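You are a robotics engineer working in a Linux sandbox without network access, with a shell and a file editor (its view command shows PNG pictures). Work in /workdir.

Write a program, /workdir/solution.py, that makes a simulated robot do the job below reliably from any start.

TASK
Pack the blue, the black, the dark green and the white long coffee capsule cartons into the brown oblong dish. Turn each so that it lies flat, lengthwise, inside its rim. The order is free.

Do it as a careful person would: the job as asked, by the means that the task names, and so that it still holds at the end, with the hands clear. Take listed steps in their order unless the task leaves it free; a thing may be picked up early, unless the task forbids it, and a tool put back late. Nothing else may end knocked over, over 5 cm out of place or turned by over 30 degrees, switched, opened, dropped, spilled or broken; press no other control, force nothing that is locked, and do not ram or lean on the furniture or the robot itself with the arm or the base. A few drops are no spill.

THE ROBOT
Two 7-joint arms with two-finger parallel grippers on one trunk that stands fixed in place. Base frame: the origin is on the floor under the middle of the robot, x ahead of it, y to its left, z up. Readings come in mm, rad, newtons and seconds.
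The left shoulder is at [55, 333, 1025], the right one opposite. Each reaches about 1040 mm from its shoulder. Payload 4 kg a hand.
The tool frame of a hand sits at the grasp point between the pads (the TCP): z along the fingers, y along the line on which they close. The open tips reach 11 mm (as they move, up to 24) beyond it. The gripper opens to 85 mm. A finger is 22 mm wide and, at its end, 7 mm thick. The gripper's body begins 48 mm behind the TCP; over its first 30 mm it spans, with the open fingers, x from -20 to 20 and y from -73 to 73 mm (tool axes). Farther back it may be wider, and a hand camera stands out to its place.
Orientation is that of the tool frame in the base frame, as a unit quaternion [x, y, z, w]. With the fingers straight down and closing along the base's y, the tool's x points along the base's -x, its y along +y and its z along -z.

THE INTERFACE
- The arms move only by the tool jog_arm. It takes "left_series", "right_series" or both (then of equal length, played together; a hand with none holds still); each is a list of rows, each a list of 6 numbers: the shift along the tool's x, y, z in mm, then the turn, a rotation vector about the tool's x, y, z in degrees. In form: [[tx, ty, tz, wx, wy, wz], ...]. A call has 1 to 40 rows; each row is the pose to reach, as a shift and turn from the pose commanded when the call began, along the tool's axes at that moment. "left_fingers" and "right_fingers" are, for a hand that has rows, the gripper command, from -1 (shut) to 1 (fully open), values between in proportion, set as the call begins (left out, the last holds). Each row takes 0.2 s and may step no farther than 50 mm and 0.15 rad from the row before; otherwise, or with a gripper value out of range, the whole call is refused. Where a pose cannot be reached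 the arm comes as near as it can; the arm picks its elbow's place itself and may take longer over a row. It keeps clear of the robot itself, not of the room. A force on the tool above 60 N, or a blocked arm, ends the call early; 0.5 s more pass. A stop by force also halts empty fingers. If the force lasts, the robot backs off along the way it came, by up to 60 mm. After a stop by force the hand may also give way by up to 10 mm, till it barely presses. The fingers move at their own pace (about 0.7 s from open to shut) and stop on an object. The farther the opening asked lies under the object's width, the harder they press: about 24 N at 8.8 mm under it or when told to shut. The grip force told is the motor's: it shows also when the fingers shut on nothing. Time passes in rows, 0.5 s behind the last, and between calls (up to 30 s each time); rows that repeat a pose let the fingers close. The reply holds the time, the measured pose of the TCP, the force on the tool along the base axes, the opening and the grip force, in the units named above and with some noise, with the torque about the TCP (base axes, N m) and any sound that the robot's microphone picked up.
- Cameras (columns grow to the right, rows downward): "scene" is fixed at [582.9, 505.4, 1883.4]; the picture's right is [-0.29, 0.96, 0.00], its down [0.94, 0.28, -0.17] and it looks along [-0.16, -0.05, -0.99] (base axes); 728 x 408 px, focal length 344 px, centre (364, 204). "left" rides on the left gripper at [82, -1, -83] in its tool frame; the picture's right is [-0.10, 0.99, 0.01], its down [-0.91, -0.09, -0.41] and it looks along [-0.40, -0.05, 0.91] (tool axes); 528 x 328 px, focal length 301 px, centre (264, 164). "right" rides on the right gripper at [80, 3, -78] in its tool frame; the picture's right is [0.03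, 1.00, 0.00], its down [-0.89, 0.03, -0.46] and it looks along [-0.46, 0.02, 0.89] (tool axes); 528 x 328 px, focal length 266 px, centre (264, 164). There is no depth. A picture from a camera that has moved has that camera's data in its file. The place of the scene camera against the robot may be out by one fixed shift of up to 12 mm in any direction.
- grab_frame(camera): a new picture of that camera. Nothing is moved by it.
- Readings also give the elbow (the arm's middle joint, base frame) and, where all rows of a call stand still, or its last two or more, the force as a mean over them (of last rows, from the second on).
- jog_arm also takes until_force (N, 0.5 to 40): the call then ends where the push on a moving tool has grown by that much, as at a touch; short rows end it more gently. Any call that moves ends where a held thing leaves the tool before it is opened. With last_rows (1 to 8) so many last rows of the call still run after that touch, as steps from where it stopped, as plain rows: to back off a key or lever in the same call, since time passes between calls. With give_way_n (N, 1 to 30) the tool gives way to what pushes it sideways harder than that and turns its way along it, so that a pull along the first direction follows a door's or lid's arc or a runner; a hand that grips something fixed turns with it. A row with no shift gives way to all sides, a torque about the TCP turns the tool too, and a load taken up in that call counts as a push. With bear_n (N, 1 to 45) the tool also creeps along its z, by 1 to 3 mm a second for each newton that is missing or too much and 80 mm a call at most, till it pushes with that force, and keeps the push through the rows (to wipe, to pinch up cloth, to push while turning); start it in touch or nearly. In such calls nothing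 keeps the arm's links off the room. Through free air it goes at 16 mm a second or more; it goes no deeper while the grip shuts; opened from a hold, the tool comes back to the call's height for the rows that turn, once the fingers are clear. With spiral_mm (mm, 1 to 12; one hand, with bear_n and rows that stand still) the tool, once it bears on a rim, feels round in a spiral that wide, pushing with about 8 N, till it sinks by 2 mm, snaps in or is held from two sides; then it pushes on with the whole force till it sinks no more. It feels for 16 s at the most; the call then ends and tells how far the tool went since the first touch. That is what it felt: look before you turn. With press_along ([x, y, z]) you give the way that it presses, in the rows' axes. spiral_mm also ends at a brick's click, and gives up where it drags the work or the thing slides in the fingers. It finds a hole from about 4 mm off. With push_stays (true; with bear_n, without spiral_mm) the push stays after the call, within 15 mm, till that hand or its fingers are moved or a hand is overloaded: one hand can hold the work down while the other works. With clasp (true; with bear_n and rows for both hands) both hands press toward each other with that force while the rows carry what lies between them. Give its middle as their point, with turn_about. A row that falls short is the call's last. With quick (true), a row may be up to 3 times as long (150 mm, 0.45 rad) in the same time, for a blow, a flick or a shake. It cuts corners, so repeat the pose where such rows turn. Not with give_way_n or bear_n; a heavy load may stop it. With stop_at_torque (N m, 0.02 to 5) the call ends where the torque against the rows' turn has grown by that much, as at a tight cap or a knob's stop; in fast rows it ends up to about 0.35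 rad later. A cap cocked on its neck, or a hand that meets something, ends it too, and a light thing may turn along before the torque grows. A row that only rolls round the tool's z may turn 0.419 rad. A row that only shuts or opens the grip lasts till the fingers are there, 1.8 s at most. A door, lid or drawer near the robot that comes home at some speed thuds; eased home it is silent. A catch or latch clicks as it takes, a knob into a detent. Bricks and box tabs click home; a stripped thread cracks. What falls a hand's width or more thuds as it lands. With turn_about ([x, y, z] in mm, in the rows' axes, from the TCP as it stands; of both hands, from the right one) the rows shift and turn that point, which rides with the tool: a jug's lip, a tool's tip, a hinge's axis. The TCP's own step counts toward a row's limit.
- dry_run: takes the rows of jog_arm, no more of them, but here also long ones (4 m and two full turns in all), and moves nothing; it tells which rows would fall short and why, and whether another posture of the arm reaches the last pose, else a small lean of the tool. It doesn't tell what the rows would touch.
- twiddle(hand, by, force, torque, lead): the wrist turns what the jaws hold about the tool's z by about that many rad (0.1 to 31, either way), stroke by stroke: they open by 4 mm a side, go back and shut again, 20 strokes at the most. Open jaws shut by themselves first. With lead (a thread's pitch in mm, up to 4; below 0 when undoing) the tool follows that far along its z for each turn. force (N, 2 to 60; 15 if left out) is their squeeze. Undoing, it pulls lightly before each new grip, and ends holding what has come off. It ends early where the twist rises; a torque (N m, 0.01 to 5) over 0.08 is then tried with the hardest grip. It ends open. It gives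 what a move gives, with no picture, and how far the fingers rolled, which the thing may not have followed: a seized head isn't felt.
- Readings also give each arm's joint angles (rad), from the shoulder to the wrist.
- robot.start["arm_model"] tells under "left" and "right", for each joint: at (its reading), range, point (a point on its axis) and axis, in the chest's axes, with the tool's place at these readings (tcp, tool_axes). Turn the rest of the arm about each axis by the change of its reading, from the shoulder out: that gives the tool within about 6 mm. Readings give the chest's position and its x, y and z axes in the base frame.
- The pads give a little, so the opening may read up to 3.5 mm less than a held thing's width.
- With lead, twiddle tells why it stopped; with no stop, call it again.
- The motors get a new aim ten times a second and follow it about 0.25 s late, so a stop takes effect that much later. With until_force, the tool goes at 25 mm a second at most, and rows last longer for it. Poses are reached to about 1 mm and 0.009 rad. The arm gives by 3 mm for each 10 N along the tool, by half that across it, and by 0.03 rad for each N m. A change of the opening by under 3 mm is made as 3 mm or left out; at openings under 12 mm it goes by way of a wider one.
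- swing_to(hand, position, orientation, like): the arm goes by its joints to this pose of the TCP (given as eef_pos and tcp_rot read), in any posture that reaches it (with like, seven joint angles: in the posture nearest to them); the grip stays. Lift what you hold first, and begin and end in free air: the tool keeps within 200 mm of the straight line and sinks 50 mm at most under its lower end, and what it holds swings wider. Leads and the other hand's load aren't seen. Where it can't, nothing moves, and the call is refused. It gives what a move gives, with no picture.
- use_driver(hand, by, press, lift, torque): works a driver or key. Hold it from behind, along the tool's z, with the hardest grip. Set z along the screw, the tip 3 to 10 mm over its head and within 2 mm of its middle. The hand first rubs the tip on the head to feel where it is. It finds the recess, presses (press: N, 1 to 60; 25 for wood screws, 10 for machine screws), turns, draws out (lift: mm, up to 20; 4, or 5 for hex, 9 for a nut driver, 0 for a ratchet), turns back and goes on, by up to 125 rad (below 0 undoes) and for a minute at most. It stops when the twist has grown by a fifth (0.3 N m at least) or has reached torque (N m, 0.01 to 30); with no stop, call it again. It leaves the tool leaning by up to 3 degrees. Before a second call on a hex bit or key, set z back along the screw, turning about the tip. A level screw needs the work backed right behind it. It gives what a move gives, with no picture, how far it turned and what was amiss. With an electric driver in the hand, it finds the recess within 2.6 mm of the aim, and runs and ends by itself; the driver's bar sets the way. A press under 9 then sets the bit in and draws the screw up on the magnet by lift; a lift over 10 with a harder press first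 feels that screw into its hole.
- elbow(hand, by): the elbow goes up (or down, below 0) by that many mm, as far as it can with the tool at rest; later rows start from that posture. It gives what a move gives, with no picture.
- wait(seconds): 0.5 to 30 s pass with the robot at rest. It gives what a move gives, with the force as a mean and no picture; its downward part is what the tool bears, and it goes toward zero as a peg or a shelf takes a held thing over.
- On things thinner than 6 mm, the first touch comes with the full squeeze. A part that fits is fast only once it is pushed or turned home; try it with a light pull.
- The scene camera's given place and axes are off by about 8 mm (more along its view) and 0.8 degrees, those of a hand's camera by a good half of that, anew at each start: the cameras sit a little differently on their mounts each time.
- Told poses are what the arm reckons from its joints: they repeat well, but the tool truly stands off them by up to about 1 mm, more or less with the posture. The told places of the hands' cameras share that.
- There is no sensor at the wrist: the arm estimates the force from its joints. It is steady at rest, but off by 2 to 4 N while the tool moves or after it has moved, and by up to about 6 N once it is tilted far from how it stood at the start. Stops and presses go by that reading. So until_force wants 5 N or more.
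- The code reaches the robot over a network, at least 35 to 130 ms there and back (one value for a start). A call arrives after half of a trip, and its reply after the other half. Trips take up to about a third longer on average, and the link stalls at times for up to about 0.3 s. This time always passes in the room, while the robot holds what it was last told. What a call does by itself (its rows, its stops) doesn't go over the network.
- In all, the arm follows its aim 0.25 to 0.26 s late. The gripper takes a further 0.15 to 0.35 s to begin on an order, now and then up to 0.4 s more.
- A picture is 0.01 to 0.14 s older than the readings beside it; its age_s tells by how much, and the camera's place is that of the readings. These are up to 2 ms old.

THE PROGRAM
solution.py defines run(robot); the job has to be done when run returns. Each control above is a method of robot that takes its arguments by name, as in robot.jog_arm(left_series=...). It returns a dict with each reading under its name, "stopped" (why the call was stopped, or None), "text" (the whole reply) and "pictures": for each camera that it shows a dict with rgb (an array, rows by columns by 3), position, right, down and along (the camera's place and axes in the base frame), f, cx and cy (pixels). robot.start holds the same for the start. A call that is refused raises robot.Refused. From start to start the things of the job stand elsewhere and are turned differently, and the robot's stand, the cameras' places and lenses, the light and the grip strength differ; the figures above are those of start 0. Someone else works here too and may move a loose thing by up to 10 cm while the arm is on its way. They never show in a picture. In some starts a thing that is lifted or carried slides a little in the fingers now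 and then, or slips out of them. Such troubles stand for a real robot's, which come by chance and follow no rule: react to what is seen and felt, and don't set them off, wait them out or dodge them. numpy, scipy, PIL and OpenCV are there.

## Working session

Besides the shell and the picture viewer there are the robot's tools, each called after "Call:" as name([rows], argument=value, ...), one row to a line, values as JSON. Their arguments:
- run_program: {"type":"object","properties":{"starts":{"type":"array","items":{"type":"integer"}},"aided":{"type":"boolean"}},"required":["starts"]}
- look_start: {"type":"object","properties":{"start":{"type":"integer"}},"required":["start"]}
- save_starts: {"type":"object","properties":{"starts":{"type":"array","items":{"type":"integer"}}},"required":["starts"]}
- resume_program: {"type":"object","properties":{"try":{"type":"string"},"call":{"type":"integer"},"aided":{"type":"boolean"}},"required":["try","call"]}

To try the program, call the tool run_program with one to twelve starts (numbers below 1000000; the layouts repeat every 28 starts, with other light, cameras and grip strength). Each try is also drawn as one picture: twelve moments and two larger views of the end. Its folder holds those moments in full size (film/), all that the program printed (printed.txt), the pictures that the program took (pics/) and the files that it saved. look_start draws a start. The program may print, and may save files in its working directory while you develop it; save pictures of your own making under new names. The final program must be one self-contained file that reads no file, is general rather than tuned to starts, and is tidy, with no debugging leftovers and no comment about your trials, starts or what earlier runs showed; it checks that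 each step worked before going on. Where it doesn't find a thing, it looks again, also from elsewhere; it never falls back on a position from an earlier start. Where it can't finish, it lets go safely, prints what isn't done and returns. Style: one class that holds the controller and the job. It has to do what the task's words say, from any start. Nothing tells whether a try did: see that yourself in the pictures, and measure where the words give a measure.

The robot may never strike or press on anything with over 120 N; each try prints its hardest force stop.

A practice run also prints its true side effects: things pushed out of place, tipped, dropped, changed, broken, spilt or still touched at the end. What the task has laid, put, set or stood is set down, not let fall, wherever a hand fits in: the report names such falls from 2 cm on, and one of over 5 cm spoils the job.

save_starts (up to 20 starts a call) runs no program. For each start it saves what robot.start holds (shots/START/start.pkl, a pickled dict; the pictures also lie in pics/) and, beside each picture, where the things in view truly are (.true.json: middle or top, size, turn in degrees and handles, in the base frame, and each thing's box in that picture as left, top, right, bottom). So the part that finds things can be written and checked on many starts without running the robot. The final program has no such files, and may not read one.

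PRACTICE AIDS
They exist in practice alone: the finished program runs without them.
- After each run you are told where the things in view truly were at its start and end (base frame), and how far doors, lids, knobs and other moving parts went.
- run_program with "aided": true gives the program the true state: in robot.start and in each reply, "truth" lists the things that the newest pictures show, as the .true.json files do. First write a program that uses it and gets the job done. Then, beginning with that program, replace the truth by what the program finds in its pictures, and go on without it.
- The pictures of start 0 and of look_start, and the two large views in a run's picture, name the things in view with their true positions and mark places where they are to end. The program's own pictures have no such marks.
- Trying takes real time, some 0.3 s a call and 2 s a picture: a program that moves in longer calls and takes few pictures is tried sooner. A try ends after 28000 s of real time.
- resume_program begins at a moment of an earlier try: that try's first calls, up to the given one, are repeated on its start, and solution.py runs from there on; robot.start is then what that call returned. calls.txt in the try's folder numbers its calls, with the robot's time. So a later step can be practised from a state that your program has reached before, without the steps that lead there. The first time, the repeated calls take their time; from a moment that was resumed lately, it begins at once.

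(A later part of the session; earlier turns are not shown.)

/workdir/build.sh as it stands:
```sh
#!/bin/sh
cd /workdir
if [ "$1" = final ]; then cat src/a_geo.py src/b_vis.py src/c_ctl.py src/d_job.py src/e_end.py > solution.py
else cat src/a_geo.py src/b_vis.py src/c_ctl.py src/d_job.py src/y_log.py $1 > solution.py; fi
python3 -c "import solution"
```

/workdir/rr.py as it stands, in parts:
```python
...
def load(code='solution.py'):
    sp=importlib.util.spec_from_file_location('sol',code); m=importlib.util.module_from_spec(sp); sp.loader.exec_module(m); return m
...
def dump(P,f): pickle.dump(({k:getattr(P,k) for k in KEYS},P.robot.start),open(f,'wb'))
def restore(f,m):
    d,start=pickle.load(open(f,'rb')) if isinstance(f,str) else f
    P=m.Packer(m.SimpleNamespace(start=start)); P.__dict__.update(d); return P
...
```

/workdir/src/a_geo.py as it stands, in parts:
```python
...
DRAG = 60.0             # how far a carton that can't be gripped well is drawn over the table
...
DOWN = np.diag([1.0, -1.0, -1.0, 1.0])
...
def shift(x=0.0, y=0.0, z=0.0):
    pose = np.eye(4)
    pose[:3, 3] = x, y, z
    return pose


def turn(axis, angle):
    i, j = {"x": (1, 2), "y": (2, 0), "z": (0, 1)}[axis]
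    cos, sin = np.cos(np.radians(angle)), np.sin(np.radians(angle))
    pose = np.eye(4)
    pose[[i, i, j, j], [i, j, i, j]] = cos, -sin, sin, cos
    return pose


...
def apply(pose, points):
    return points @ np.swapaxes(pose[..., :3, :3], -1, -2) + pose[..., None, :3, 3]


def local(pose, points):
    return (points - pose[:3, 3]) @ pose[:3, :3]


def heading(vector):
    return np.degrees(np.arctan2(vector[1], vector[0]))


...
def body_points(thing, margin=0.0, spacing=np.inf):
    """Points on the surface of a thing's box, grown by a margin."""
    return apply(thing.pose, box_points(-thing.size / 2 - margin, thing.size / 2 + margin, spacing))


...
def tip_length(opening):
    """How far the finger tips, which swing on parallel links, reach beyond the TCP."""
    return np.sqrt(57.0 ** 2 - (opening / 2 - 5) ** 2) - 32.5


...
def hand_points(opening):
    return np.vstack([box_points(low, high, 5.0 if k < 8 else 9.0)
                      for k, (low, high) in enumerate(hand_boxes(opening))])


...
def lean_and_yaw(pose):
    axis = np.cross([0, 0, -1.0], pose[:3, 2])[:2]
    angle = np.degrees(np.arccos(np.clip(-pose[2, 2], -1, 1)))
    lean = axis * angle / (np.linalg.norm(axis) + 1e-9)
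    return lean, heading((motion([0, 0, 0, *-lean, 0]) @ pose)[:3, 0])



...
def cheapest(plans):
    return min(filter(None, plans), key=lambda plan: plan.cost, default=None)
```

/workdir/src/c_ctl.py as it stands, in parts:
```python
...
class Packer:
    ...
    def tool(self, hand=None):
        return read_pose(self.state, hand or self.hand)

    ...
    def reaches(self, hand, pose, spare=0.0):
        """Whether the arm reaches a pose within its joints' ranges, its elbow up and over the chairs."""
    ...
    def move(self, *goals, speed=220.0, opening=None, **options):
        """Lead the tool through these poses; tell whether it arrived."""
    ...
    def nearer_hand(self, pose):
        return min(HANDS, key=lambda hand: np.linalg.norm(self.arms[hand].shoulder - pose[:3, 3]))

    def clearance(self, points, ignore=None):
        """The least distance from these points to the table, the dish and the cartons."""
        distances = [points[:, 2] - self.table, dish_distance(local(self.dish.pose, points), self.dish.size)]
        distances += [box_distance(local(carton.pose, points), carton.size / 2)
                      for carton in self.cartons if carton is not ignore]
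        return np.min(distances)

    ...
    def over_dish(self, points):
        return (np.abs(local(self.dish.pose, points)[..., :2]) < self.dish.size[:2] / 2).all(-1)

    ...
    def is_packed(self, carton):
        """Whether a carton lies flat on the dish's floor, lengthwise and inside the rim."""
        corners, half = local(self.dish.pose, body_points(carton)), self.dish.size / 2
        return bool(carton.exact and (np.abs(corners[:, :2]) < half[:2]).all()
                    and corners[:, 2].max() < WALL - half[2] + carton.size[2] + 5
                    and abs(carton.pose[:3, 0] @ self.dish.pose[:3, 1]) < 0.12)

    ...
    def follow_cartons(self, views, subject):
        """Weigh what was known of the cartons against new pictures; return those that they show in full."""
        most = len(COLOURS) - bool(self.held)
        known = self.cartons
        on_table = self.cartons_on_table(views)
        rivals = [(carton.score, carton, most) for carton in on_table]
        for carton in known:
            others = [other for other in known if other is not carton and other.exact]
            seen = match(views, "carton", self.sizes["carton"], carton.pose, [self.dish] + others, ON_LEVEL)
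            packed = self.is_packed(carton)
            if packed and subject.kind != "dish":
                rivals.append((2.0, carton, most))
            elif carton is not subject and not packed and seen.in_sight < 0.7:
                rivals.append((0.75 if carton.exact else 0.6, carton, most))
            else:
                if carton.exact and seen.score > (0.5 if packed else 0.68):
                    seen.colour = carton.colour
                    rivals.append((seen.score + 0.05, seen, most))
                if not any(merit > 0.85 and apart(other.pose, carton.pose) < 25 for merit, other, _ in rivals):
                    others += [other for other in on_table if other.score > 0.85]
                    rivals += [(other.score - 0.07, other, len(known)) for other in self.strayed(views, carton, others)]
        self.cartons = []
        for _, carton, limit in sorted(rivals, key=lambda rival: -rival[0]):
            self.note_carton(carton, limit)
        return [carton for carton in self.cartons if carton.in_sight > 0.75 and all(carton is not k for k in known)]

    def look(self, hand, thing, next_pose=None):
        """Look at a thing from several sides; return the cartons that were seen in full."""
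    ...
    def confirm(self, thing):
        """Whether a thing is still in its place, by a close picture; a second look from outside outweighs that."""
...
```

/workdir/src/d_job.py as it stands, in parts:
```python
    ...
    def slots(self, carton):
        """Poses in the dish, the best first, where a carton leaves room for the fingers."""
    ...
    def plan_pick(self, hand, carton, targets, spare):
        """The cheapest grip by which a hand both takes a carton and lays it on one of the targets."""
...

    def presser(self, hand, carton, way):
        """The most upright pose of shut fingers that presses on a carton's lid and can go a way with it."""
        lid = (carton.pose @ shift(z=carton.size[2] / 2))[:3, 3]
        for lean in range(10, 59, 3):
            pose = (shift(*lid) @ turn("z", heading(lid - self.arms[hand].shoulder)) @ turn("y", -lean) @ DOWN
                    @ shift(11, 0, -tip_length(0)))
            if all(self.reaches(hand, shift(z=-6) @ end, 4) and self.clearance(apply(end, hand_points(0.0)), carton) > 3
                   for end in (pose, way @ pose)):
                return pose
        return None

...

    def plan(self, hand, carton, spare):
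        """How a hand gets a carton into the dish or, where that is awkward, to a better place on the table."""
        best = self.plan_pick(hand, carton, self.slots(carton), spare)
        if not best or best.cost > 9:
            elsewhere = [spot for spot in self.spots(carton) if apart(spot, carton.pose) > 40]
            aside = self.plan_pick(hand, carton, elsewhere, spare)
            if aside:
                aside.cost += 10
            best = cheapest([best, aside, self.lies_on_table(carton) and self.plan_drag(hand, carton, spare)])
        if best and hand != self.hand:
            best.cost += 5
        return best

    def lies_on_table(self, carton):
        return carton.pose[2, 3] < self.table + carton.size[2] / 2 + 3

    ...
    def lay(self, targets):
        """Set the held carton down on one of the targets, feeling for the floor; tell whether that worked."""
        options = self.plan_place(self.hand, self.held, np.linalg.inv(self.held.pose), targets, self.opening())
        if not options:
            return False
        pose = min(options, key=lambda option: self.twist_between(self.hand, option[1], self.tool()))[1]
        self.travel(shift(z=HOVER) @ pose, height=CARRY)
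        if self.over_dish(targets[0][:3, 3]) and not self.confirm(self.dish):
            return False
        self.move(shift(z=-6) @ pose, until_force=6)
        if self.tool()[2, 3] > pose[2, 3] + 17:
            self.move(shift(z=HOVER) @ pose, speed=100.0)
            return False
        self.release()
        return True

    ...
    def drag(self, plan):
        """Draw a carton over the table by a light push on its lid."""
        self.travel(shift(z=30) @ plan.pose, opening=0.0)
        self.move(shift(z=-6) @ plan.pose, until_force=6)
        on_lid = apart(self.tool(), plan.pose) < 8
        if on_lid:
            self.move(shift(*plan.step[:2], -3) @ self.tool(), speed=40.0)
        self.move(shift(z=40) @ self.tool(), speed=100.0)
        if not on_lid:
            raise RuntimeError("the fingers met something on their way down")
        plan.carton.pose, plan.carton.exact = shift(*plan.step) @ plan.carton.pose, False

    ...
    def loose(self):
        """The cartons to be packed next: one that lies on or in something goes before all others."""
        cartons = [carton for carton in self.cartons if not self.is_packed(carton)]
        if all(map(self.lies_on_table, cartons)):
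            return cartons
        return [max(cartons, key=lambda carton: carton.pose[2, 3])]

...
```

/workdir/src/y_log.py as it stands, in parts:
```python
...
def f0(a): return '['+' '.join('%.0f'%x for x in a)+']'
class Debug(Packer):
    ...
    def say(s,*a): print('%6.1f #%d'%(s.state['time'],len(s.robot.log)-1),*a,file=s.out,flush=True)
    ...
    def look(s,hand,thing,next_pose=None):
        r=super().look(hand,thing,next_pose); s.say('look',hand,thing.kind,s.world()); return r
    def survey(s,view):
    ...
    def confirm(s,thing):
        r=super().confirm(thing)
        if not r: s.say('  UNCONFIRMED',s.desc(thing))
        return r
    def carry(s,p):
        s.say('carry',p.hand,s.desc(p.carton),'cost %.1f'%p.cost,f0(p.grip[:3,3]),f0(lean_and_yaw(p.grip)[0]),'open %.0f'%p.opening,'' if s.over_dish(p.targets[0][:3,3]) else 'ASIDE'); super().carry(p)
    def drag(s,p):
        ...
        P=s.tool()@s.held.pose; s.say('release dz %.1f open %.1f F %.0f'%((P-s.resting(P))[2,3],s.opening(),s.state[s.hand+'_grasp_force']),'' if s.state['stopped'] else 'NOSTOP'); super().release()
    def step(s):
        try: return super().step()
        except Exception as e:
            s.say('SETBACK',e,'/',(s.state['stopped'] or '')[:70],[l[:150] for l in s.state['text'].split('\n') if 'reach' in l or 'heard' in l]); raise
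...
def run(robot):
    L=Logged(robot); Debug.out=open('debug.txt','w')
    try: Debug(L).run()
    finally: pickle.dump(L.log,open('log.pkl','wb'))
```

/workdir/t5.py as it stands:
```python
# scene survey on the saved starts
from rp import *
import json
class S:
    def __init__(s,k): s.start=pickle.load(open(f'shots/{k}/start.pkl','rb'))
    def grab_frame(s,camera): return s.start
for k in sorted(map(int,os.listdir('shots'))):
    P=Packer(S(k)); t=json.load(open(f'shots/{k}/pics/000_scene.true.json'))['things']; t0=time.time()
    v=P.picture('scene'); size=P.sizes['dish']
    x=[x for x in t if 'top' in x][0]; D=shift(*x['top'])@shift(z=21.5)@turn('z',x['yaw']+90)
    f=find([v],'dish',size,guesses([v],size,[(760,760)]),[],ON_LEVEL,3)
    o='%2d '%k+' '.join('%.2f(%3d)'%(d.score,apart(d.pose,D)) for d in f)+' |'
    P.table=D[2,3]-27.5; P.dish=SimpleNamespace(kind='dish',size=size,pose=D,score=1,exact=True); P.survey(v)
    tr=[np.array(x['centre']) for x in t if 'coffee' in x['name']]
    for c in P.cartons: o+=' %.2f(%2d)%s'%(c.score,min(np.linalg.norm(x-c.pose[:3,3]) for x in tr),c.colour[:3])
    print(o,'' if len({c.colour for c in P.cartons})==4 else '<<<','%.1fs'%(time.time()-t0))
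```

```bash
cd /workdir && python3 - <<'EOF'
import re
p='src/d_job.py'; s=open(p).read()
a=s.index('    def presser(self'); b=s.index('    def plan(self, hand')
s=s[:a]+'''    def presser(self, hand, carton, point):
        """The most upright pose of shut fingers that press down on a point at the height of a carton's lid."""
        bearing = heading(point - self.arms[hand].shoulder)
        for lean in range(10, 59, 3):
            pose = shift(*point) @ turn("z", bearing) @ turn("y", -lean) @ DOWN @ shift(11, 0, -tip_length(0))
            if self.reaches(hand, shift(z=-6) @ pose, 4) and self.clearance(apply(pose, hand_points(0.0)), carton) > 3:
                return pose
        return None

    def plan_drag(self, hand, carton, spare):
        """The cheapest way to draw a carton to a better place, over ground that is known to be table."""
        ground = np.vstack([[pose[:3, 3] for pose in self.free_spots + [carton.pose]], body_points(self.dish, -70.0),
                            *(other.pose[:3, 3] for other in self.cartons if other.exact)])
        hull = cv2.convexHull(ground[:, :2].astype(np.float32))
        home = self.arms[self.nearer_hand(self.dish.pose)].shoulder
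        start, points = carton.pose, body_points(carton, -2.0, 8.0)
        plans = []
        for direction in range(0, 360, 30):
            step = DRAG * turn("z", direction)[:3, 0]
            rear = (start @ shift(0, -10 * step @ start[:3, 1] / DRAG, carton.size[2] / 2))[:3, 3]
            first, last = (self.presser(hand, carton, point) for point in (rear, rear + step))
            if (first is None or last is None
                    or cv2.pointPolygonTest(hull, tuple((start[:3, 3] + step)[:2].tolist()), True) < -10
                    or min(self.clearance(points + part * step, carton) for part in (0.25, 0.5, 0.75, 1.1)) < 1):
                continue
            carton.pose = shift(*step) @ start
            then = self.plan_pick(hand, carton, self.slots(carton), spare)
            cost = then.cost if then else 20 + np.linalg.norm(carton.pose[:3, 3] - home) / 50
            carton.pose = start
            plans.append(SimpleNamespace(action=self.drag, cost=cost + 5, hand=hand, carton=carton,
                                         pose=first, last=last, step=step))
        return cheapest(plans)

'''+s[b:]
s=s.replace('''        """Draw a carton over the table by a light push on its lid."""''','''        """Draw a carton over the table by a light push on its lid, toward the rear so that it doesn't tip."""''')
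s=s.replace('''self.move(shift(*plan.step[:2], -3) @ self.tool(), speed=40.0)''','''self.move(shift(z=(self.tool() - plan.pose)[2, 3] - 3) @ plan.last, speed=40.0)''')
s=s.replace("pose[2, 3] + 17:","pose[2, 3] + 20:")
open(p,'w').write(s)
p='src/c_ctl.py'; s=open(p).read()
s=s.replace("elif carton is not subject and not packed and seen.in_sight < 0.7:","elif carton is not subject and not packed and (seen.in_sight < 0.7 or seen.score > 0.5) and not inside:")
s=s.replace("            packed = self.is_packed(carton)\n","            packed, inside = self.is_packed(carton), self.over_dish(carton.pose[:3, 3])\n")
open(p,'w').write(s)
EOF
grep -n "inside" src/c_ctl.py; python3 - <<'EOF'
import json,glob
print({x.get('tilt') for f in glob.glob('/workdir/shots/*/pics/000_scene.true.json') for x in json.load(open(f))['things'] if 'coffee' in x['name']})
EOF
```

```text
268:        """Whether a carton lies flat on the dish's floor, lengthwise and inside the rim."""
387:            packed, inside = self.is_packed(carton), self.over_dish(carton.pose[:3, 3])
390:            elif carton is not subject and not packed and (seen.in_sight < 0.7 or seen.score > 0.5) and not inside:
{0}
```

```bash
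cd /workdir && python3 - <<'EOF'
p='src/c_ctl.py'; s=open(p).read()
s=s.replace("elif carton is not subject and not packed and (seen.in_sight < 0.7 or seen.score > 0.5) and not inside:","elif carton is not subject and not packed and (seen.in_sight < 0.7 or plausible):")
s=s.replace("            packed, inside = self.is_packed(carton), self.over_dish(carton.pose[:3, 3])\n","            packed, plausible = self.is_packed(carton), self.lies_on_table(carton) and seen.score > 0.5\n")
open(p,'w').write(s)
p='src/y_log.py'; s=open(p).read()
s=s.replace('''        r=super().confirm(thing)
''','''        r=super().confirm(thing)
        if s.held and s.robot.truth:
            P=s.tool()@s.held.pose; x=min((x for x in s.robot.truth if 'coffee' in x['name']),key=lambda x:np.linalg.norm(x['centre']-P[:3,3]))
            s.say('  held',f0(local(P,np.array(x['centre']))),'tilt',x['tilt'],'grip',f0(np.linalg.inv(s.held.pose)[:3,3]))
''')
s=s.replace('''    def step(s):
        try''','''    states={}
    def keep(s): s.states[len(s.robot.log)-1]=pickle.dumps({k:(getattr(s,k) if k!='state' else {a:b for a,b in s.state.items() if a!='pictures'}) for k in ('state','hand','table','sizes','mounts','dish','cartons','held','free_spots','doubts','setbacks')})
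    def step(s):
        try''')
s=s.replace("r=super().look(hand,thing,next_pose); s.say","s.keep(); r=super().look(hand,thing,next_pose); s.keep(); s.say")
s=s.replace("finally: pickle.dump(L.log,open('log.pkl','wb'))","finally: pickle.dump(L.log,open('log.pkl','wb')); pickle.dump(Debug.states,open('states.pkl','wb'))")
open(p,'w').write(s)
EOF
./build.sh && python3 - <<'EOF'
from rr import *
m=load(); P=restore('s20.pkl',m)
p=P.plan('left',P.loose()[0],4); print(p.action,p.cost,p.step,m.lean_and_yaw(p.pose),m.lean_and_yaw(p.last))
EOF
python3 t5.py; df -h /workdir | tail -1; du -sh runs
```

```text
<bound method Packer.drag of <sol.Packer object at 0x7f81b6c334d0>> 15.749843692550519 [-60.   0.   0.] (array([ 18.4, -51.8]), np.float64(19.534725151357193)) (array([ 13.1, -34.6]), np.float64(20.797778318764628))
 0 0.90( 11) 0.87( 12) 0.56( 24) | 0.96( 3)blu 0.94( 2)dar 0.94( 4)whi 0.88( 7)bla  1.1s
 1 0.93(  9) 0.91( 14) 0.73( 11) | 1.00( 5)whi 0.97( 6)blu 0.92( 4)dar 0.86( 3)bla  0.9s
 2 0.91( 14) 0.63( 18) 0.56(569) | 0.98( 0)blu 0.96( 0)whi 0.95( 1)dar 0.87( 3)bla  0.9s
 3 0.96( 15) 0.88( 25) 0.61(  3) | 0.98( 0)blu 0.97( 1)dar 0.94( 5)whi 0.84( 3)bla  0.9s
 4 0.69( 15) 0.61(  8) 0.46(487) | 0.95( 2)dar 0.94( 0)whi 0.91( 2)bla 0.84( 0)blu  0.9s
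 5 0.85( 31) 0.77( 26) 0.73( 21) | 0.97( 9)blu 0.92(11)whi 0.92( 7)dar 0.78( 7)whi <<< 0.9s
 6 0.89(  7) 0.88(  7) 0.51( 26) | 0.99( 5)whi 0.95( 6)blu 0.94( 5)dar 0.89( 3)bla  1.0s
 7 0.88( 27) 0.86( 28) 0.85( 28) | 0.98( 4)blu 0.93( 0)whi 0.89( 1)dar 0.84( 0)bla  1.0s
 8 0.92( 11) 0.67( 22) 0.58( 14) | 0.96( 4)blu 0.93( 5)dar 0.92( 5)whi 0.80( 6)bla  1.0s
 9 0.89( 12) 0.88( 12) 0.52(610) | 0.96( 6)whi 0.92( 3)blu 0.89( 4)bla 0.79( 4)dar  1.0s
10 0.91( 40) 0.88( 41) 0.59(517) | 0.95( 5)dar 0.87( 1)bla 0.86( 1)blu <<< 1.0s
11 0.93( 10) 0.82( 12) 0.56(436) | 0.96(14)blu 0.93(15)dar 0.91(10)whi 0.85(10)bla  0.9s
12 0.83( 11) 0.77( 19) 0.42( 11) | 0.96( 8)whi 0.94( 4)dar 0.94(16)blu <<< 0.9s
13 0.86(  7) 0.86(  7) 0.52(472) | 0.98( 4)whi 0.95( 3)blu 0.93( 1)dar 0.82( 6)bla  0.9s
14 0.96( 11) 0.92( 14) 0.82( 12) | 0.99( 5)whi 0.98( 6)blu <<< 0.9s
15 0.92( 11) 0.59(558) 0.49( 30) | 0.97( 4)blu 0.96( 5)whi 0.95( 3)dar 0.91( 5)bla  1.0s
16 0.86( 20) 0.60(447) 0.56(474) | 0.99( 3)whi 0.98( 3)blu 0.85( 3)bla <<< 1.0s
17 0.83( 33) 0.76( 38) 0.63( 20) | 0.98( 5)blu 0.94( 2)whi 0.92( 7)dar 0.80( 4)bla  1.0s
18 0.95( 19) 0.63(470) 0.61( 16) | 0.99( 6)blu 0.92( 4)dar 0.87( 5)bla 0.69( 4)whi  0.9s
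19 0.92( 13) 0.91( 12) 0.55( 24) | 0.97( 2)whi 0.95( 2)blu 0.94( 3)dar 0.88( 3)bla  0.9s
20 0.89( 12) 0.59( 25) 0.51(696) | 0.97( 0)blu 0.91( 0)dar 0.86( 0)bla 0.77( 0)whi  0.9s
21 0.81( 15) 0.79( 18) 0.52(425) | 0.96( 5)dar 0.96( 2)blu 0.95( 8)whi 0.92( 8)bla  0.9s
22 0.96(  7) 0.96(  7) 0.66( 29) | 1.00( 4)whi 0.96( 2)blu 0.94( 4)dar 0.86( 3)bla  0.9s
23 0.96( 16) 0.80( 19) 0.53(622) | 0.97( 4)dar 0.95( 7)blu 0.94( 6)whi 0.87( 5)bla  0.9s
24 0.90( 23) 0.78( 16) 0.53(664) | 0.93( 2)dar 0.92( 7)blu 0.88( 4)whi 0.80( 6)bla  0.9s
25 0.91( 16) 0.62( 22) 0.44( 14) | 0.94( 1)whi 0.94( 2)dar 0.91( 2)bla 0.83( 1)blu  0.8s
26 0.90( 14) 0.60( 12) 0.58( 24) | 0.95( 2)blu 0.94( 2)whi 0.93( 3)dar 0.84( 2)bla  1.0s
27 0.92( 17) 0.74( 23) 0.58( 22) | 0.96( 8)blu 0.94( 5)dar 0.88( 1)bla 0.88( 9)whi  0.9s
28 0.92(  9) 0.91(  9) 0.63(498) | 0.96( 5)dar 0.96( 5)whi 0.95( 3)blu 0.88( 3)bla  1.0s
29 0.87(  5) 0.55(576) 0.54(607) | 0.96( 9)blu 0.96( 6)whi 0.91( 7)bla 0.86( 5)dar  0.9s
30 0.88( 14) 0.88( 14) 0.60(587) | 0.99( 4)blu 0.96( 2)dar 0.94( 2)whi 0.88( 2)bla  0.9s
31 0.87(  9) 0.87( 10) 0.87( 10) | 0.94( 4)whi 0.89( 4)dar 0.86( 3)bla 0.83( 3)blu  1.0s
32 0.96(  6) 0.75(  3) 0.60(528) | 0.99( 1)blu 0.96( 1)whi 0.95( 2)dar 0.89( 1)bla  0.8s
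33 0.91( 29) 0.90( 29) 0.66( 28) | 0.97( 7)whi 0.97( 9)blu 0.94( 6)dar 0.79( 7)bla  0.9s
43 0.92( 14) 0.89( 18) 0.69(  7) | 0.96( 3)whi 0.95( 2)dar 0.94( 1)blu 0.81( 2)bla  0.9s
45 0.94(  6) 0.65( 18) 0.58( 14) | 0.99( 4)whi 0.97( 4)blu 0.95( 5)dar 0.77( 6)bla  0.9s
61 0.93( 19) 0.59( 30) 0.52(243) | 0.98( 1)blu 0.95( 1)dar 0.93( 0)whi 0.92( 0)bla  0.9s
71 0.64( 25) 0.50(498) 0.49(439) | 0.90( 1)dar 0.80( 4)bla <<< 0.9s
73 0.86(  8) 0.78(  5) 0.67( 20) | 0.99( 0)blu 0.96( 2)whi 0.94( 3)dar 0.76( 1)bla  1.0s
89 0.94(  8) 0.62(450) 0.52(441) | 0.95( 6)blu 0.94( 2)dar 0.91( 3)whi 0.82( 6)bla  0.9s
/dev/vda        252G  2.3G   79G   3% /
733M	runs
```

Call:
run_program(starts=[116,120,121,122,124,125,126,128,130,131,132,134], aided=true)

```text
start 116: the program ran to its end; ended at 216 s after 107 calls; force stops 0; side effects: none; picture: runs/010_start116/film.png
truly, at the start (base frame, mm): coffee capsule box middle [814.0, -464.0, 777.0], turned -34.0 degrees; gratin dish top [476.0, -495.0, 765.0], turned 55.0 degrees; coffee capsule box middle [687.0, -137.0, 777.0], turned 151.0 degrees; coffee capsule box middle [160.0, -770.0, 777.0], turned 156.0 degrees; coffee capsule box middle [386.0, -927.0, 777.0], turned -147.0 degrees; gratin dish middle [476.0, -495.0, 786.0], turned 55.0 degrees
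truly, at the end (base frame, mm): coffee capsule box middle [444.0, -543.0, 783.0], turned 55.0 degrees; gratin dish top [476.0, -495.0, 765.0], turned 55.0 degrees; coffee capsule box middle [482.0, -488.0, 783.0], turned 56.0 degrees; coffee capsule box middle [521.0, -428.0, 783.0], turned -124.0 degrees; coffee capsule box middle [503.0, -457.0, 783.0], turned -124.0 degrees; gratin dish middle [476.0, -495.0, 786.0], turned 55.0 degrees
Done: all four cartons lie flat and lengthwise in the dish.

start 120: the program ran to its end; ended at 231 s after 117 calls; force stops 0; side effects: none; picture: runs/010_start120/film.png
truly, at the start (base frame, mm): coffee capsule box middle [848.0, 239.0, 783.0], turned -169.0 degrees; gratin dish top [465.0, 481.0, 771.0], turned 140.0 degrees; coffee capsule box middle [136.0, 668.0, 783.0], turned -131.0 degrees; coffee capsule box middle [647.0, 195.0, 783.0], turned -112.0 degrees; coffee capsule box middle [339.0, 734.0, 783.0], turned -121.0 degrees; gratin dish middle [465.0, 481.0, 793.0], turned 140.0 degrees
truly, at the end (base frame, mm): coffee capsule box middle [422.0, 518.0, 789.0], turned 140.0 degrees; gratin dish top [465.0, 481.0, 771.0], turned 140.0 degrees; coffee capsule box middle [531.0, 427.0, 789.0], turned 140.0 degrees; coffee capsule box middle [504.0, 450.0, 789.0], turned -40.0 degrees; coffee capsule box middle [474.0, 474.0, 789.0], turned 141.0 degrees; gratin dish middle [465.0, 481.0, 793.0], turned 140.0 degrees
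Setback: the dark green carton has moved.
Done: all four cartons lie flat and lengthwise in the dish.

start 121: the program ran to its end; ended at 333 s after 163 calls; force stops 0; side effects: none; picture: runs/010_start121/film.png
truly, at the start (base frame, mm): coffee capsule box middle [536.0, -885.0, 769.0], turned 128.0 degrees; gratin dish top [526.0, -512.0, 757.0], turned 48.0 degrees; coffee capsule box middle [185.0, -788.0, 769.0], turned 135.0 degrees; coffee capsule box middle [816.0, -417.0, 769.0], turned 131.0 degrees; coffee capsule box middle [715.0, -152.0, 769.0], turned -64.0 degrees; gratin dish middle [526.0, -512.0, 778.0], turned 48.0 degrees
truly, at the end (base frame, mm): coffee capsule box middle [487.0, -556.0, 775.0], turned 48.0 degrees; gratin dish top [526.0, -512.0, 757.0], turned 48.0 degrees; coffee capsule box middle [556.0, -479.0, 775.0], turned -132.0 degrees; coffee capsule box middle [533.0, -507.0, 775.0], turned 48.0 degrees; coffee capsule box middle [582.0, -454.0, 775.0], turned -132.0 degrees; gratin dish middle [526.0, -512.0, 778.0], turned 48.0 degrees
Setback: the dark green carton has moved.
Setback: the dark green carton slipped from the fingers.
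Setback: the dark green carton slipped from the fingers.
Setback: the dark green carton slipped from the fingers.
Done: all four cartons lie flat and lengthwise in the dish.

start 122: the program ran to its end; ended at 300 s after 143 calls; force stops 0; side effects: none; picture: runs/010_start122/film.png
truly, at the start (base frame, mm): coffee capsule box middle [819.0, 314.0, 782.0], turned -144.0 degrees; gratin dish top [549.0, 470.0, 770.0], turned 136.0 degrees; coffee capsule box middle [866.0, 98.0, 782.0], turned -151.0 degrees; coffee capsule box middle [372.0, 571.0, 782.0], turned -43.0 degrees; coffee capsule box middle [144.0, 682.0, 782.0], turned 18.0 degrees; gratin dish middle [549.0, 470.0, 791.0], turned 136.0 degrees
truly, at the end (base frame, mm): coffee capsule box middle [560.0, 462.0, 788.0], turned 136.0 degrees; gratin dish top [549.0, 470.0, 770.0], turned 136.0 degrees; coffee capsule box middle [512.0, 507.0, 788.0], turned 135.0 degrees; coffee capsule box middle [586.0, 437.0, 788.0], turned -44.0 degrees; coffee capsule box middle [613.0, 413.0, 787.0], turned 138.0 degrees; gratin dish middle [549.0, 470.0, 791.0], turned 136.0 degrees
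Setback: the white carton slipped from the fingers.
Setback: the black carton has moved.
Setback: the dark green carton has moved.
Done: all four cartons lie flat and lengthwise in the dish.

start 124: the program ran to its end; ended at 212 s after 106 calls; force stops 0; side effects: none; picture: runs/010_start124/film.png
truly, at the start (base frame, mm): coffee capsule box middle [189.0, 635.0, 774.0], turned -148.0 degrees; gratin dish top [504.0, 549.0, 762.0], turned 133.0 degrees; coffee capsule box middle [666.0, 252.0, 774.0], turned -111.0 degrees; coffee capsule box middle [482.0, 921.0, 774.0], turned -77.0 degrees; coffee capsule box middle [834.0, 150.0, 774.0], turned -58.0 degrees; candlestick middle [303.0, 976.0, 826.0], turned 98.0 degrees; clementine middle [77.0, 1114.0, 795.0], turned 150.0 degrees; fruit bowl middle [78.0, 1117.0, 792.0], turned 150.0 degrees; wine glass middle [280.0, 1147.0, 823.0], turned 95.0 degrees
truly, at the end (base frame, mm): coffee capsule box middle [563.0, 489.0, 780.0], turned 133.0 degrees; gratin dish top [504.0, 549.0, 762.0], turned 133.0 degrees; coffee capsule box middle [539.0, 515.0, 780.0], turned -47.0 degrees; coffee capsule box middle [514.0, 541.0, 780.0], turned -47.0 degrees; coffee capsule box middle [469.0, 588.0, 780.0], turned -48.0 degrees; gratin dish middle [504.0, 549.0, 783.0], turned 133.0 degrees
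Done: all four cartons lie flat and lengthwise in the dish.

start 125: the program ran to its end; ended at 217 s after 114 calls; force stops 0; side effects: none; picture: runs/010_start125/film.png
truly, at the start (base frame, mm): coffee capsule box middle [567.0, -220.0, 784.0], turned 104.0 degrees; gratin dish top [454.0, -466.0, 772.0], turned 47.0 degrees; coffee capsule box middle [379.0, -738.0, 784.0], turned 41.0 degrees; coffee capsule box middle [31.0, -709.0, 784.0], turned -52.0 degrees; coffee capsule box middle [719.0, -341.0, 784.0], turned 90.0 degrees; gratin dish middle [454.0, -466.0, 793.0], turned 47.0 degrees
truly, at the end (base frame, mm): coffee capsule box middle [487.0, -432.0, 790.0], turned 47.0 degrees; gratin dish top [454.0, -466.0, 772.0], turned 47.0 degrees; coffee capsule box middle [442.0, -480.0, 790.0], turned 48.0 degrees; coffee capsule box middle [512.0, -406.0, 790.0], turned 47.0 degrees; coffee capsule box middle [391.0, -524.0, 790.0], turned 47.0 degrees; gratin dish middle [454.0, -466.0, 793.0], turned 47.0 degrees
Setback: the fingers met something on their way down.
Done: all four cartons lie flat and lengthwise in the dish.

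start 126: the program ran to its end; ended at 251 s after 106 calls; force stops 0; side effects: none; picture: runs/010_start126/film.png
truly, at the start (base frame, mm): coffee capsule box middle [266.0, 486.0, 782.0], turned -145.0 degrees; gratin dish top [662.0, 453.0, 770.0], turned -72.0 degrees; coffee capsule box middle [347.0, 623.0, 782.0], turned 74.0 degrees; coffee capsule box middle [652.0, 31.0, 782.0], turned -144.0 degrees; coffee capsule box middle [859.0, 156.0, 782.0], turned -164.0 degrees; gratin dish middle [662.0, 453.0, 792.0], turned -72.0 degrees; candlestick middle [369.0, 864.0, 834.0], turned 81.0 degrees; table fork middle [618.0, 924.0, 767.0], turned 98.0 degrees
truly, at the end (base frame, mm): coffee capsule box middle [667.0, 441.0, 788.0], turned 108.0 degrees; gratin dish top [662.0, 453.0, 770.0], turned -72.0 degrees; coffee capsule box middle [677.0, 408.0, 788.0], turned 108.0 degrees; coffee capsule box middle [688.0, 376.0, 788.0], turned -72.0 degrees; coffee capsule box middle [649.0, 504.0, 788.0], turned -72.0 degrees
Done: all four cartons lie flat and lengthwise in the dish.

start 128: the program ran to its end; ended at 551 s after 244 calls; force stops 0; side effects: none; picture: runs/010_start128/film.png
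truly, at the start (base frame, mm): coffee capsule box middle [715.0, 335.0, 780.0], turned 121.0 degrees; gratin dish top [458.0, 437.0, 768.0], turned 42.0 degrees; coffee capsule box middle [116.0, 627.0, 780.0], turned 170.0 degrees; coffee capsule box middle [752.0, 138.0, 780.0], turned -132.0 degrees; coffee capsule box middle [262.0, 775.0, 780.0], turned 48.0 degrees; gratin dish middle [458.0, 437.0, 789.0], turned 42.0 degrees; candlestick middle [282.0, 884.0, 832.0], turned 98.0 degrees
truly, at the end (base frame, mm): coffee capsule box middle [469.0, 444.0, 786.0], turned -137.0 degrees; gratin dish top [458.0, 437.0, 768.0], turned 42.0 degrees; coffee capsule box middle [496.0, 468.0, 786.0], turned 42.0 degrees; coffee capsule box middle [421.0, 398.0, 786.0], turned -137.0 degrees; coffee capsule box middle [520.0, 492.0, 786.0], turned 42.0 degrees; gratin dish middle [458.0, 437.0, 789.0], turned 42.0 degrees
Setback: the left hand did not arrive.
Setback: the left hand did not arrive.
Setback: the left hand did not arrive.
Setback: the left hand did not arrive.
Setback: the left hand did not arrive.
Setback: the left hand did not arrive.
Setback: the left hand did not arrive.
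Setback: the left hand did not arrive.
Setback: the left hand did not arrive.
Setback: the left hand did not arrive.
Setback: the left hand did not arrive.
Setback: the left hand did not arrive.
Setback: the left hand did not arrive.
Setback: the left hand did not arrive.
Setback: the left hand did not arrive.
Setback: the left hand did not arrive.
Setback: the left hand did not arrive.
Setback: the blue carton slipped from the fingers.
Done: all four cartons lie flat and lengthwise in the dish.

start 130: the program ran to its end; ended at 233 s after 115 calls; force stops 0; side effects: none; picture: runs/010_start130/film.png
truly, at the start (base frame, mm): coffee capsule box middle [748.0, 250.0, 784.0], turned -120.0 degrees; gratin dish top [515.0, 451.0, 772.0], turned 136.0 degrees; coffee capsule box middle [372.0, 681.0, 784.0], turned 32.0 degrees; coffee capsule box middle [701.0, 46.0, 784.0], turned 36.0 degrees; coffee capsule box middle [102.0, 611.0, 784.0], turned -83.0 degrees; gratin dish middle [515.0, 451.0, 793.0], turned 136.0 degrees
truly, at the end (base frame, mm): coffee capsule box middle [560.0, 426.0, 790.0], turned -43.0 degrees; gratin dish top [515.0, 451.0, 772.0], turned 136.0 degrees; coffee capsule box middle [578.0, 393.0, 790.0], turned -43.0 degrees; coffee capsule box middle [523.0, 442.0, 790.0], turned 137.0 degrees; coffee capsule box middle [478.0, 490.0, 790.0], turned 137.0 degrees; gratin dish middle [515.0, 451.0, 793.0], turned 136.0 degrees
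Setback: the fingers met something on their way down.
Done: all four cartons lie flat and lengthwise in the dish.

start 131: the program ran to its end; ended at 256 s after 118 calls; force stops 0; side effects: coffee capsule box broken; picture: runs/010_start131/film.png
truly, at the start (base frame, mm): coffee capsule box middle [709.0, -343.0, 768.0], turned 120.0 degrees; gratin dish top [626.0, -676.0, 756.0], turned 162.0 degrees; coffee capsule box middle [77.0, -659.0, 768.0], turned -44.0 degrees; coffee capsule box middle [236.0, -928.0, 768.0], turned 87.0 degrees; coffee capsule box middle [552.0, -341.0, 768.0], turned 128.0 degrees; gratin dish middle [626.0, -676.0, 777.0], turned 162.0 degrees
truly, at the end (base frame, mm): coffee capsule box middle [636.0, -679.0, 774.0], turned 163.0 degrees; gratin dish top [626.0, -676.0, 756.0], turned 162.0 degrees; coffee capsule box middle [670.0, -692.0, 774.0], turned -18.0 degrees; coffee capsule box middle [703.0, -704.0, 774.0], turned 162.0 degrees; coffee capsule box middle [573.0, -658.0, 774.0], turned 162.0 degrees
Setback: the white carton has moved.
Done: all four cartons lie flat and lengthwise in the dish.

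start 132: the program ran to its end; ended at 294 s after 141 calls; force stops 0; side effects: none; picture: runs/010_start132/film.png
truly, at the start (base frame, mm): coffee capsule box middle [214.0, 1002.0, 774.0], turned -97.0 degrees; gratin dish top [692.0, 802.0, 762.0], turned -45.0 degrees; coffee capsule box middle [437.0, 945.0, 774.0], turned 126.0 degrees; coffee capsule box middle [792.0, 392.0, 774.0], turned 125.0 degrees; coffee capsule box middle [961.0, 656.0, 774.0], turned -12.0 degrees
truly, at the end (base frame, mm): coffee capsule box middle [706.0, 795.0, 780.0], turned 135.0 degrees; gratin dish top [692.0, 802.0, 762.0], turned -45.0 degrees; coffee capsule box middle [729.0, 768.0, 780.0], turned 135.0 degrees; coffee capsule box middle [753.0, 742.0, 780.0], turned 135.0 degrees; coffee capsule box middle [656.0, 841.0, 780.0], turned 135.0 degrees
Setback: the left hand did not arrive.
Done: all four cartons lie flat and lengthwise in the dish.

start 134: the program ran to its end; ended at 241 s after 107 calls; force stops 0; side effects: none; picture: runs/010_start134/film.png
truly, at the start (base frame, mm): coffee capsule box middle [121.0, 687.0, 784.0], turned -146.0 degrees; gratin dish top [548.0, 647.0, 772.0], turned -130.0 degrees; coffee capsule box middle [851.0, 477.0, 784.0], turned -169.0 degrees; coffee capsule box middle [389.0, 893.0, 784.0], turned -69.0 degrees; coffee capsule box middle [688.0, 254.0, 784.0], turned -89.0 degrees; candlestick middle [244.0, 980.0, 836.0], turned 172.0 degrees; gratin dish middle [548.0, 647.0, 794.0], turned -130.0 degrees; wine glass middle [178.0, 1175.0, 834.0], turned 164.0 degrees
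truly, at the end (base frame, mm): coffee capsule box middle [579.0, 682.0, 790.0], turned -129.0 degrees; gratin dish top [548.0, 647.0, 772.0], turned -130.0 degrees; coffee capsule box middle [514.0, 604.0, 790.0], turned -129.0 degrees; coffee capsule box middle [600.0, 710.0, 790.0], turned -129.0 degrees; coffee capsule box middle [556.0, 655.0, 790.0], turned -129.0 degrees; gratin dish middle [548.0, 647.0, 794.0], turned -130.0 degrees
Done: all four cartons lie flat and lengthwise in the dish.
```

```bash
cd /workdir; cat > dbg.sh <<'EOF'
#!/bin/sh
for d in "$@"; do echo "== $d"; grep -v -e ' look ' -e ' survey ' $d/debug.txt | grep -v 'held \[-\?[0-3] -\?[0-3] -\?[0-4]\] tilt [0-2] ' | grep -v 'release dz -\?[0-3]\.[0-9] open 3[45]' | cut -c1-${W:-230}; done
EOF
chmod +x dbg.sh; ./dbg.sh runs/010_start131 runs/010_start128 runs/010_start132 runs/010_start125 runs/010_start130
```

```text
== runs/010_start131
  35.9 #15 carry right blu[235 -928 768] y177 s1.00 e[-1 -0 -0] cost 0.8 [0 0 20] [0 0] open 54 
  55.4 #24 release dz -0.4 open 33.7 F 27 
  77.0 #34 carry right dar[77 -659 768] y46 s0.97 e[0 0 -0] cost 0.3 [0 0 20] [0 0] open 54 
  96.6 #43 release dz -0.4 open 33.7 F 27 
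 106.3 #49 push [-104 -27]
 132.9 #62 carry right whi[552 -343 768] y38 s1.00 e[1 1 -0] cost 0.4 [0 0 20] [0 0] open 54 
 144.0 #65   UNCONFIRMED whi[552 -343 768] y38 s1.00 e[-9 14 -0]
 145.1 #66 SETBACK the white carton has moved /  []
 160.2 #74   strayed whi[552 -343 768] y38 s1.00 e[-45 62 -0] -> whi[479 -322 768] y-143 s0.76 e[-1 -1 -0] | whi[486 -326 789] y-139 t12 s0.74 e[-3 -8 -22]
 160.2 #74 carry right bla[709 -344 768] y30 s0.86 e[1 1 -0] cost 0.4 [0 0 20] [0 0] open 54 
 182.7 #83 release dz -0.4 open 31.8 F 23 
 192.2 #89 push [-104 -29]
 222.4 #102 carry right whi[478 -323 768] y-143 s0.99 e[-1 -1 -0] cost 0.5 [0 0 20] [0 0] open 54 
 241.9 #111 release dz -0.6 open 33.3 F 26 
 256.0 #118 END bro[626 -678 778] y-108 s0.90 e[-2 -0 -0] | blu[702 -705 774] y-108 s0.95 e[-1 0 -0]P | dar[669 -694 774] y-108 s0.93 e[-2 -0 -0]P | whi[572 -660 774] y-108 s0.90 e[-2 0 -0]P | bla[637 -681 774] y-107 s0.89 e[-1 -2
== runs/010_start128
  43.5 #16 carry left whi[263 775 779] y139 s1.00 e[1 1 1] cost 0.3 [0 0 20] [0 0] open 54 
  61.8 #25 release dz 8.6 open 32.8 F 20 
  84.5 #35 carry left dar[117 626 779] y-100 s1.00 e[-1 -1 1] cost 0.4 [0 0 20] [0 0] open 54 
 104.5 #44 release dz 0.0 open 32.8 F 23 
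 112.9 #50 push [-104 -14]
 141.3 #63 carry left bla[714 335 779] y-148 s0.87 e[-1 0 1] cost 0.4 [0 0 20] [0 0] open 53 
 165.4 #72 release dz 2.9 open 32.8 F 21 
 172.7 #78 push [-104 -31]
 195.1 #88 SETBACK the left hand did not arrive /  ['left hand out of reach, approached as far as the arm can: row 10 (row 10: joint 1 at its end (1 is at the shoulder); short by 32.0 mm and 0.105 rad)']
 211.9 #95 SETBACK the left hand did not arrive /  ['left hand out of reach, approached as far as the arm can: row 9 (row 9: joint 1 at its end (1 is at the shoulder); short by 4.0 mm and 0.07 rad)']
 224.8 #100 SETBACK the left hand did not arrive /  ['left hand out of reach, approached as far as the arm can: row 8 (row 8: joint 1 at its end (1 is at the shoulder); short by 18.0 mm and 0.035 rad)']
 238.6 #107 SETBACK the left hand did not arrive /  ['left hand out of reach, approached as far as the arm can: row 7 (row 7: joint 1 at its end (1 is at the shoulder); short by 7.0 mm and 0.07 rad)']
 257.3 #115 carry left blu[752 137 779] y138 s1.00 e[0 -1 1] cost 0.7 [26 0 20] [0 0] open 54 
 259.6 #116 SETBACK the left hand did not arrive /  ['left hand out of reach, approached as far as the arm can: row 2 (row 2: joint 1 at its end (1 is at the shoulder); short by 21.0 mm and 0.105 rad)']
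 273.8 #121 SETBACK the left hand did not arrive /  ['left hand out of reach, approached as far as the arm can: row 11 (row 11: joint 1 at its end (1 is at the shoulder); short by 21.0 mm and 0.017 rad)']
 290.2 #129 carry left blu[752 137 779] y138 s1.00 e[0 -1 1] cost 0.9 [0 0 20] [0 10] open 54 
 292.3 #130 SETBACK the left hand did not arrive /  ['left hand out of reach, approached as far as the arm can: row 1 (row 1: joint 1 at its end (1 is at the shoulder); short by 9.0 mm and 0.017 rad)']
 308.1 #137 SETBACK the left hand did not arrive /  ['left hand out of reach, approached as far as the arm can: row 3 (row 3: joint 1 at its end (1 is at the shoulder); short by 24.0 mm and 0.087 rad)']
 313.8 #141   strayed dar[496 467 785] y-48 s0.89 e[-1 1 1]P -> dar[496 467 785] y-48 s0.79 e[-1 1 1]P | dar[496 466 785] y133 s0.80 e[1 -1 1]P
 324.8 #142 SETBACK the left hand did not arrive /  ['left hand out of reach, approached as far as the arm can: row 22 (row 22: joint 1 at its end (1 is at the shoulder); short by 6.0 mm and 0.035 rad)']
 340.5 #150 carry left blu[752 137 779] y138 s1.00 e[0 -1 1] cost 0.8 [0 0 20] [0 10] open 54 
 342.6 #151 SETBACK the left hand did not arrive /  ['left hand out of reach, approached as far as the arm can: row 1 (row 1: joint 1 at its end (1 is at the shoulder); short by 8.0 mm and 0.017 rad)']
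 357.3 #159 carry left blu[752 137 779] y138 s0.99 e[0 -1 1] cost 0.9 [26 0 20] [0 0] open 54 
 359.8 #160 SETBACK the left hand did not arrive /  ['left hand out of reach, approached as far as the arm can: row 5 (row 5: joint 1 at its end (1 is at the shoulder); short by 10.0 mm and 0.07 rad)']
 375.1 #168 carry left blu[752 137 779] y138 s1.00 e[0 -0 1] cost 0.8 [0 0 20] [0 10] open 54 
 378.0 #169 SETBACK the left hand did not arrive /  ['left hand out of reach, approached as far as the arm can: row 8 (row 8: joint 1 at its end (1 is at the shoulder); short by 8.0 mm and 0.052 rad)']
 392.7 #177 carry left blu[752 137 779] y138 s0.99 e[0 -1 1] cost 0.8 [26 0 20] [0 0] open 54 
 396.6 #178 SETBACK the left hand did not arrive /  ['left hand out of reach, approached as far as the arm can: row 13 (row 13: joint 1 at its end (1 is at the shoulder); short by 2.0 mm and 0.052 rad)']
 412.9 #186 carry left blu[752 137 779] y138 s1.00 e[0 -1 1] cost 0.8 [0 0 20] [0 10] open 54 
 417.4 #187 SETBACK the left hand did not arrive /  ['left hand out of reach, approached as far as the arm can: row 15 (row 15: joint 1 at its end (1 is at the shoulder); short by 3.0 mm and 0.105 rad)']
 430.5 #192 SETBACK the left hand did not arrive /  ['left hand out of reach, approached as far as the arm can: row 11 (row 11: joint 1 at its end (1 is at the shoulder); short by 21.0 mm and 0.017 rad)']
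 444.9 #197 SETBACK the left hand did not arrive /  ['left hand out of reach, approached as far as the arm can: row 12 (row 12: joint 1 at its end (1 is at the shoulder); short by 27.0 mm and 0.035 rad)']
 462.7 #205 carry left blu[752 137 779] y138 s1.00 e[0 -1 1] cost 1.0 [0 0 20] [0 10] open 54 
 464.8 #206 SETBACK the left hand did not arrive /  ['left hand out of reach, approached as far as the arm can: row 1 (row 1: joint 1 at its end (1 is at the shoulder); short by 10.0 mm and 0.017 rad)']
 484.1 #214 carry left blu[753 138 779] y138 s0.99 e[1 0 1] cost 1.2 [0 1 20] [-4 0] open 56 
 495.2 #220 SETBACK the blue carton slipped from the fingers / stopped in row 4 (left hand): the held thing left the tool; the comman []
 513.5 #228 carry left blu[756 142 779] y-44 s1.00 e[-0 0 1] cost 0.9 [-26 0 20] [0 0] open 53 
 534.6 #236   held [-1 -1 -2] tilt 3 grip [-26 -0 21]
 538.6 #237 release dz 2.0 open 33.1 F 24 
 551.1 #244 END bro[460 436 788] y-47 s0.90 e[-2 -1 1] | blu[421 397 785] y-47 s1.00 e[-1 0 1]P | bla[471 445 785] y-47 s0.92 e[-1 -2 1]P | whi[520 492 785] y-48 s0.85 e[-0 -0 1]P | dar[496 467 785] y-48 s0.81 e[-1 0 1]P cpu 125
== runs/010_start132
  35.6 #15 carry left blu[794 393 774] y-145 s0.99 e[2 -0 -0] cost 1.2 [0 0 18] [0 18] open 54 
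  50.1 #23   held [1 1 -5] tilt 1 grip [1 1 19]
  54.2 #24 release dz 5.0 open 34.0 F 19 
  70.3 #34 carry left dar[438 945 774] y37 s0.97 e[-1 0 -0] cost 1.2 [0 0 18] [0 -18] open 54 
  97.8 #49 push [-104 -17]
 124.4 #62 carry left bla[214 1002 774] y-7 s0.86 e[-0 -0 -0] cost 1.4 [0 0 18] [0 18] open 54 
 141.7 #70   held [-2 0 -8] tilt 2 grip [-0 -0 19]
 145.5 #71 release dz 8.1 open 34.5 F 17 
 152.9 #77 push [-104 -28]
 176.3 #90 DRAG whi[963 657 774] y-102 s0.93 e[2 -2 -0] [-60 0 0] cost 15.9
 193.8 #98 DRAG whi[904 659 774] y81 s0.91 e[-1 2 -0] [-60 0 0] cost 10.6
 213.2 #106 carry left whi[849 659 774] y87 s0.89 e[-1 1 -0] cost 8.2 [-52 6 20] [-15 -18] open 54 
 227.4 #113 SETBACK the left hand did not arrive /  []
 259.2 #125 carry left whi[215 999 774] y-7 s0.99 e[-0 -0 -0] cost 1.3 [26 0 19] [0 10] open 54 
 294.0 #141 END bro[695 803 784] y-135 s0.92 e[3 -1 -0] | whi[657 842 780] y-135 s0.91 e[1 -0 -0]P | dar[731 769 780] y-135 s0.89 e[2 -0 -0]P | bla[708 797 780] y-135 s0.89 e[3 0 -0]P | blu[755 743 780] y-135 s0.88 e[3 -1 -0]P cpu
== runs/010_start125
  32.5 #15 carry right blu[31 -709 782] y-142 s1.00 e[-0 -0 2] cost 0.2 [0 0 20] [0 0] open 54 
  73.9 #34 carry right whi[719 -342 782] y0 s1.00 e[0 1 2] cost 0.3 [0 0 20] [0 0] open 54 
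  99.6 #49 push [-105 -16]
 107.3 #53 SETBACK the fingers met something on their way down /  []
 112.8 #57   strayed whi[455 -467 788] y-43 s0.86 e[-8 -56 2]P -> whi[410 -504 788] y-44 s0.94 e[-0 2 2]P | whi[410 -504 788] y-44 s0.94 e[-0 2 2]P
 112.8 #57 push [-33 44]
 138.9 #70 carry right bla[567 -220 782] y13 s0.90 e[0 -0 2] cost 0.4 [0 0 20] [0 0] open 54 
 165.3 #85 push [-65 -16]
 188.9 #98 carry right dar[379 -738 782] y-50 s0.99 e[0 0 2] cost 0.3 [0 0 20] [0 0] open 54 
 205.6 #107 release dz 4.0 open 35.3 F 18 
 217.2 #114 END bro[453 -468 792] y-43 s0.88 e[-1 2 2] | dar[442 -481 788] y-42 s0.94 e[-0 1 2]P | whi[390 -525 788] y-43 s0.90 e[-0 1 2]P | blu[512 -406 788] y-43 s0.90 e[0 -0 2]P | bla[488 -433 788] y-44 s0.86 e[-1 -0 2]P cpu 29
== runs/010_start130
  36.3 #15 carry left dar[372 680 784] y-58 s0.96 e[-1 0 -0] cost 0.3 [0 0 20] [0 0] open 54 
  77.4 #35 carry left bla[747 249 784] y150 s0.86 e[-0 -1 -0] cost 0.3 [0 0 20] [0 0] open 53 
 102.9 #50 push [-103 -16]
 109.8 #54 SETBACK the fingers met something on their way down /  []
 113.9 #58   strayed bla[518 447 790] y-133 s0.90 e[-12 -29 -0]P -> bla[505 474 790] y47 s0.97 e[1 1 -0]P | bla[505 474 790] y-133 s0.97 e[-1 -1 -0]P | bla[507 475 797] y46 t5 s0.91 e[-1 1 -7]
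 113.9 #58 push [-103 -44]
 141.3 #71 carry left blu[701 45 784] y-54 s0.99 e[-0 1 -0] cost 0.6 [0 0 20] [0 0] open 54 
 167.5 #86 push [-103 -29]
 195.5 #99 carry left whi[103 611 784] y8 s0.99 e[-0 1 -0] cost 0.5 [0 0 20] [0 0] open 54 
 221.3 #108 release dz 0.0 open 33.2 F 22 
 233.2 #115 END bro[515 450 794] y-134 s0.92 e[-0 -1 -0] | blu[523 441 790] y-133 s0.98 e[-1 -0 -0]P | bla[559 426 790] y-133 s0.97 e[-0 1 -0]P | dar[578 393 790] y-133 s0.94 e[-0 0 -0]P | whi[478 490 790] y-133 s0.85 e[-0 0 -0]P 
```

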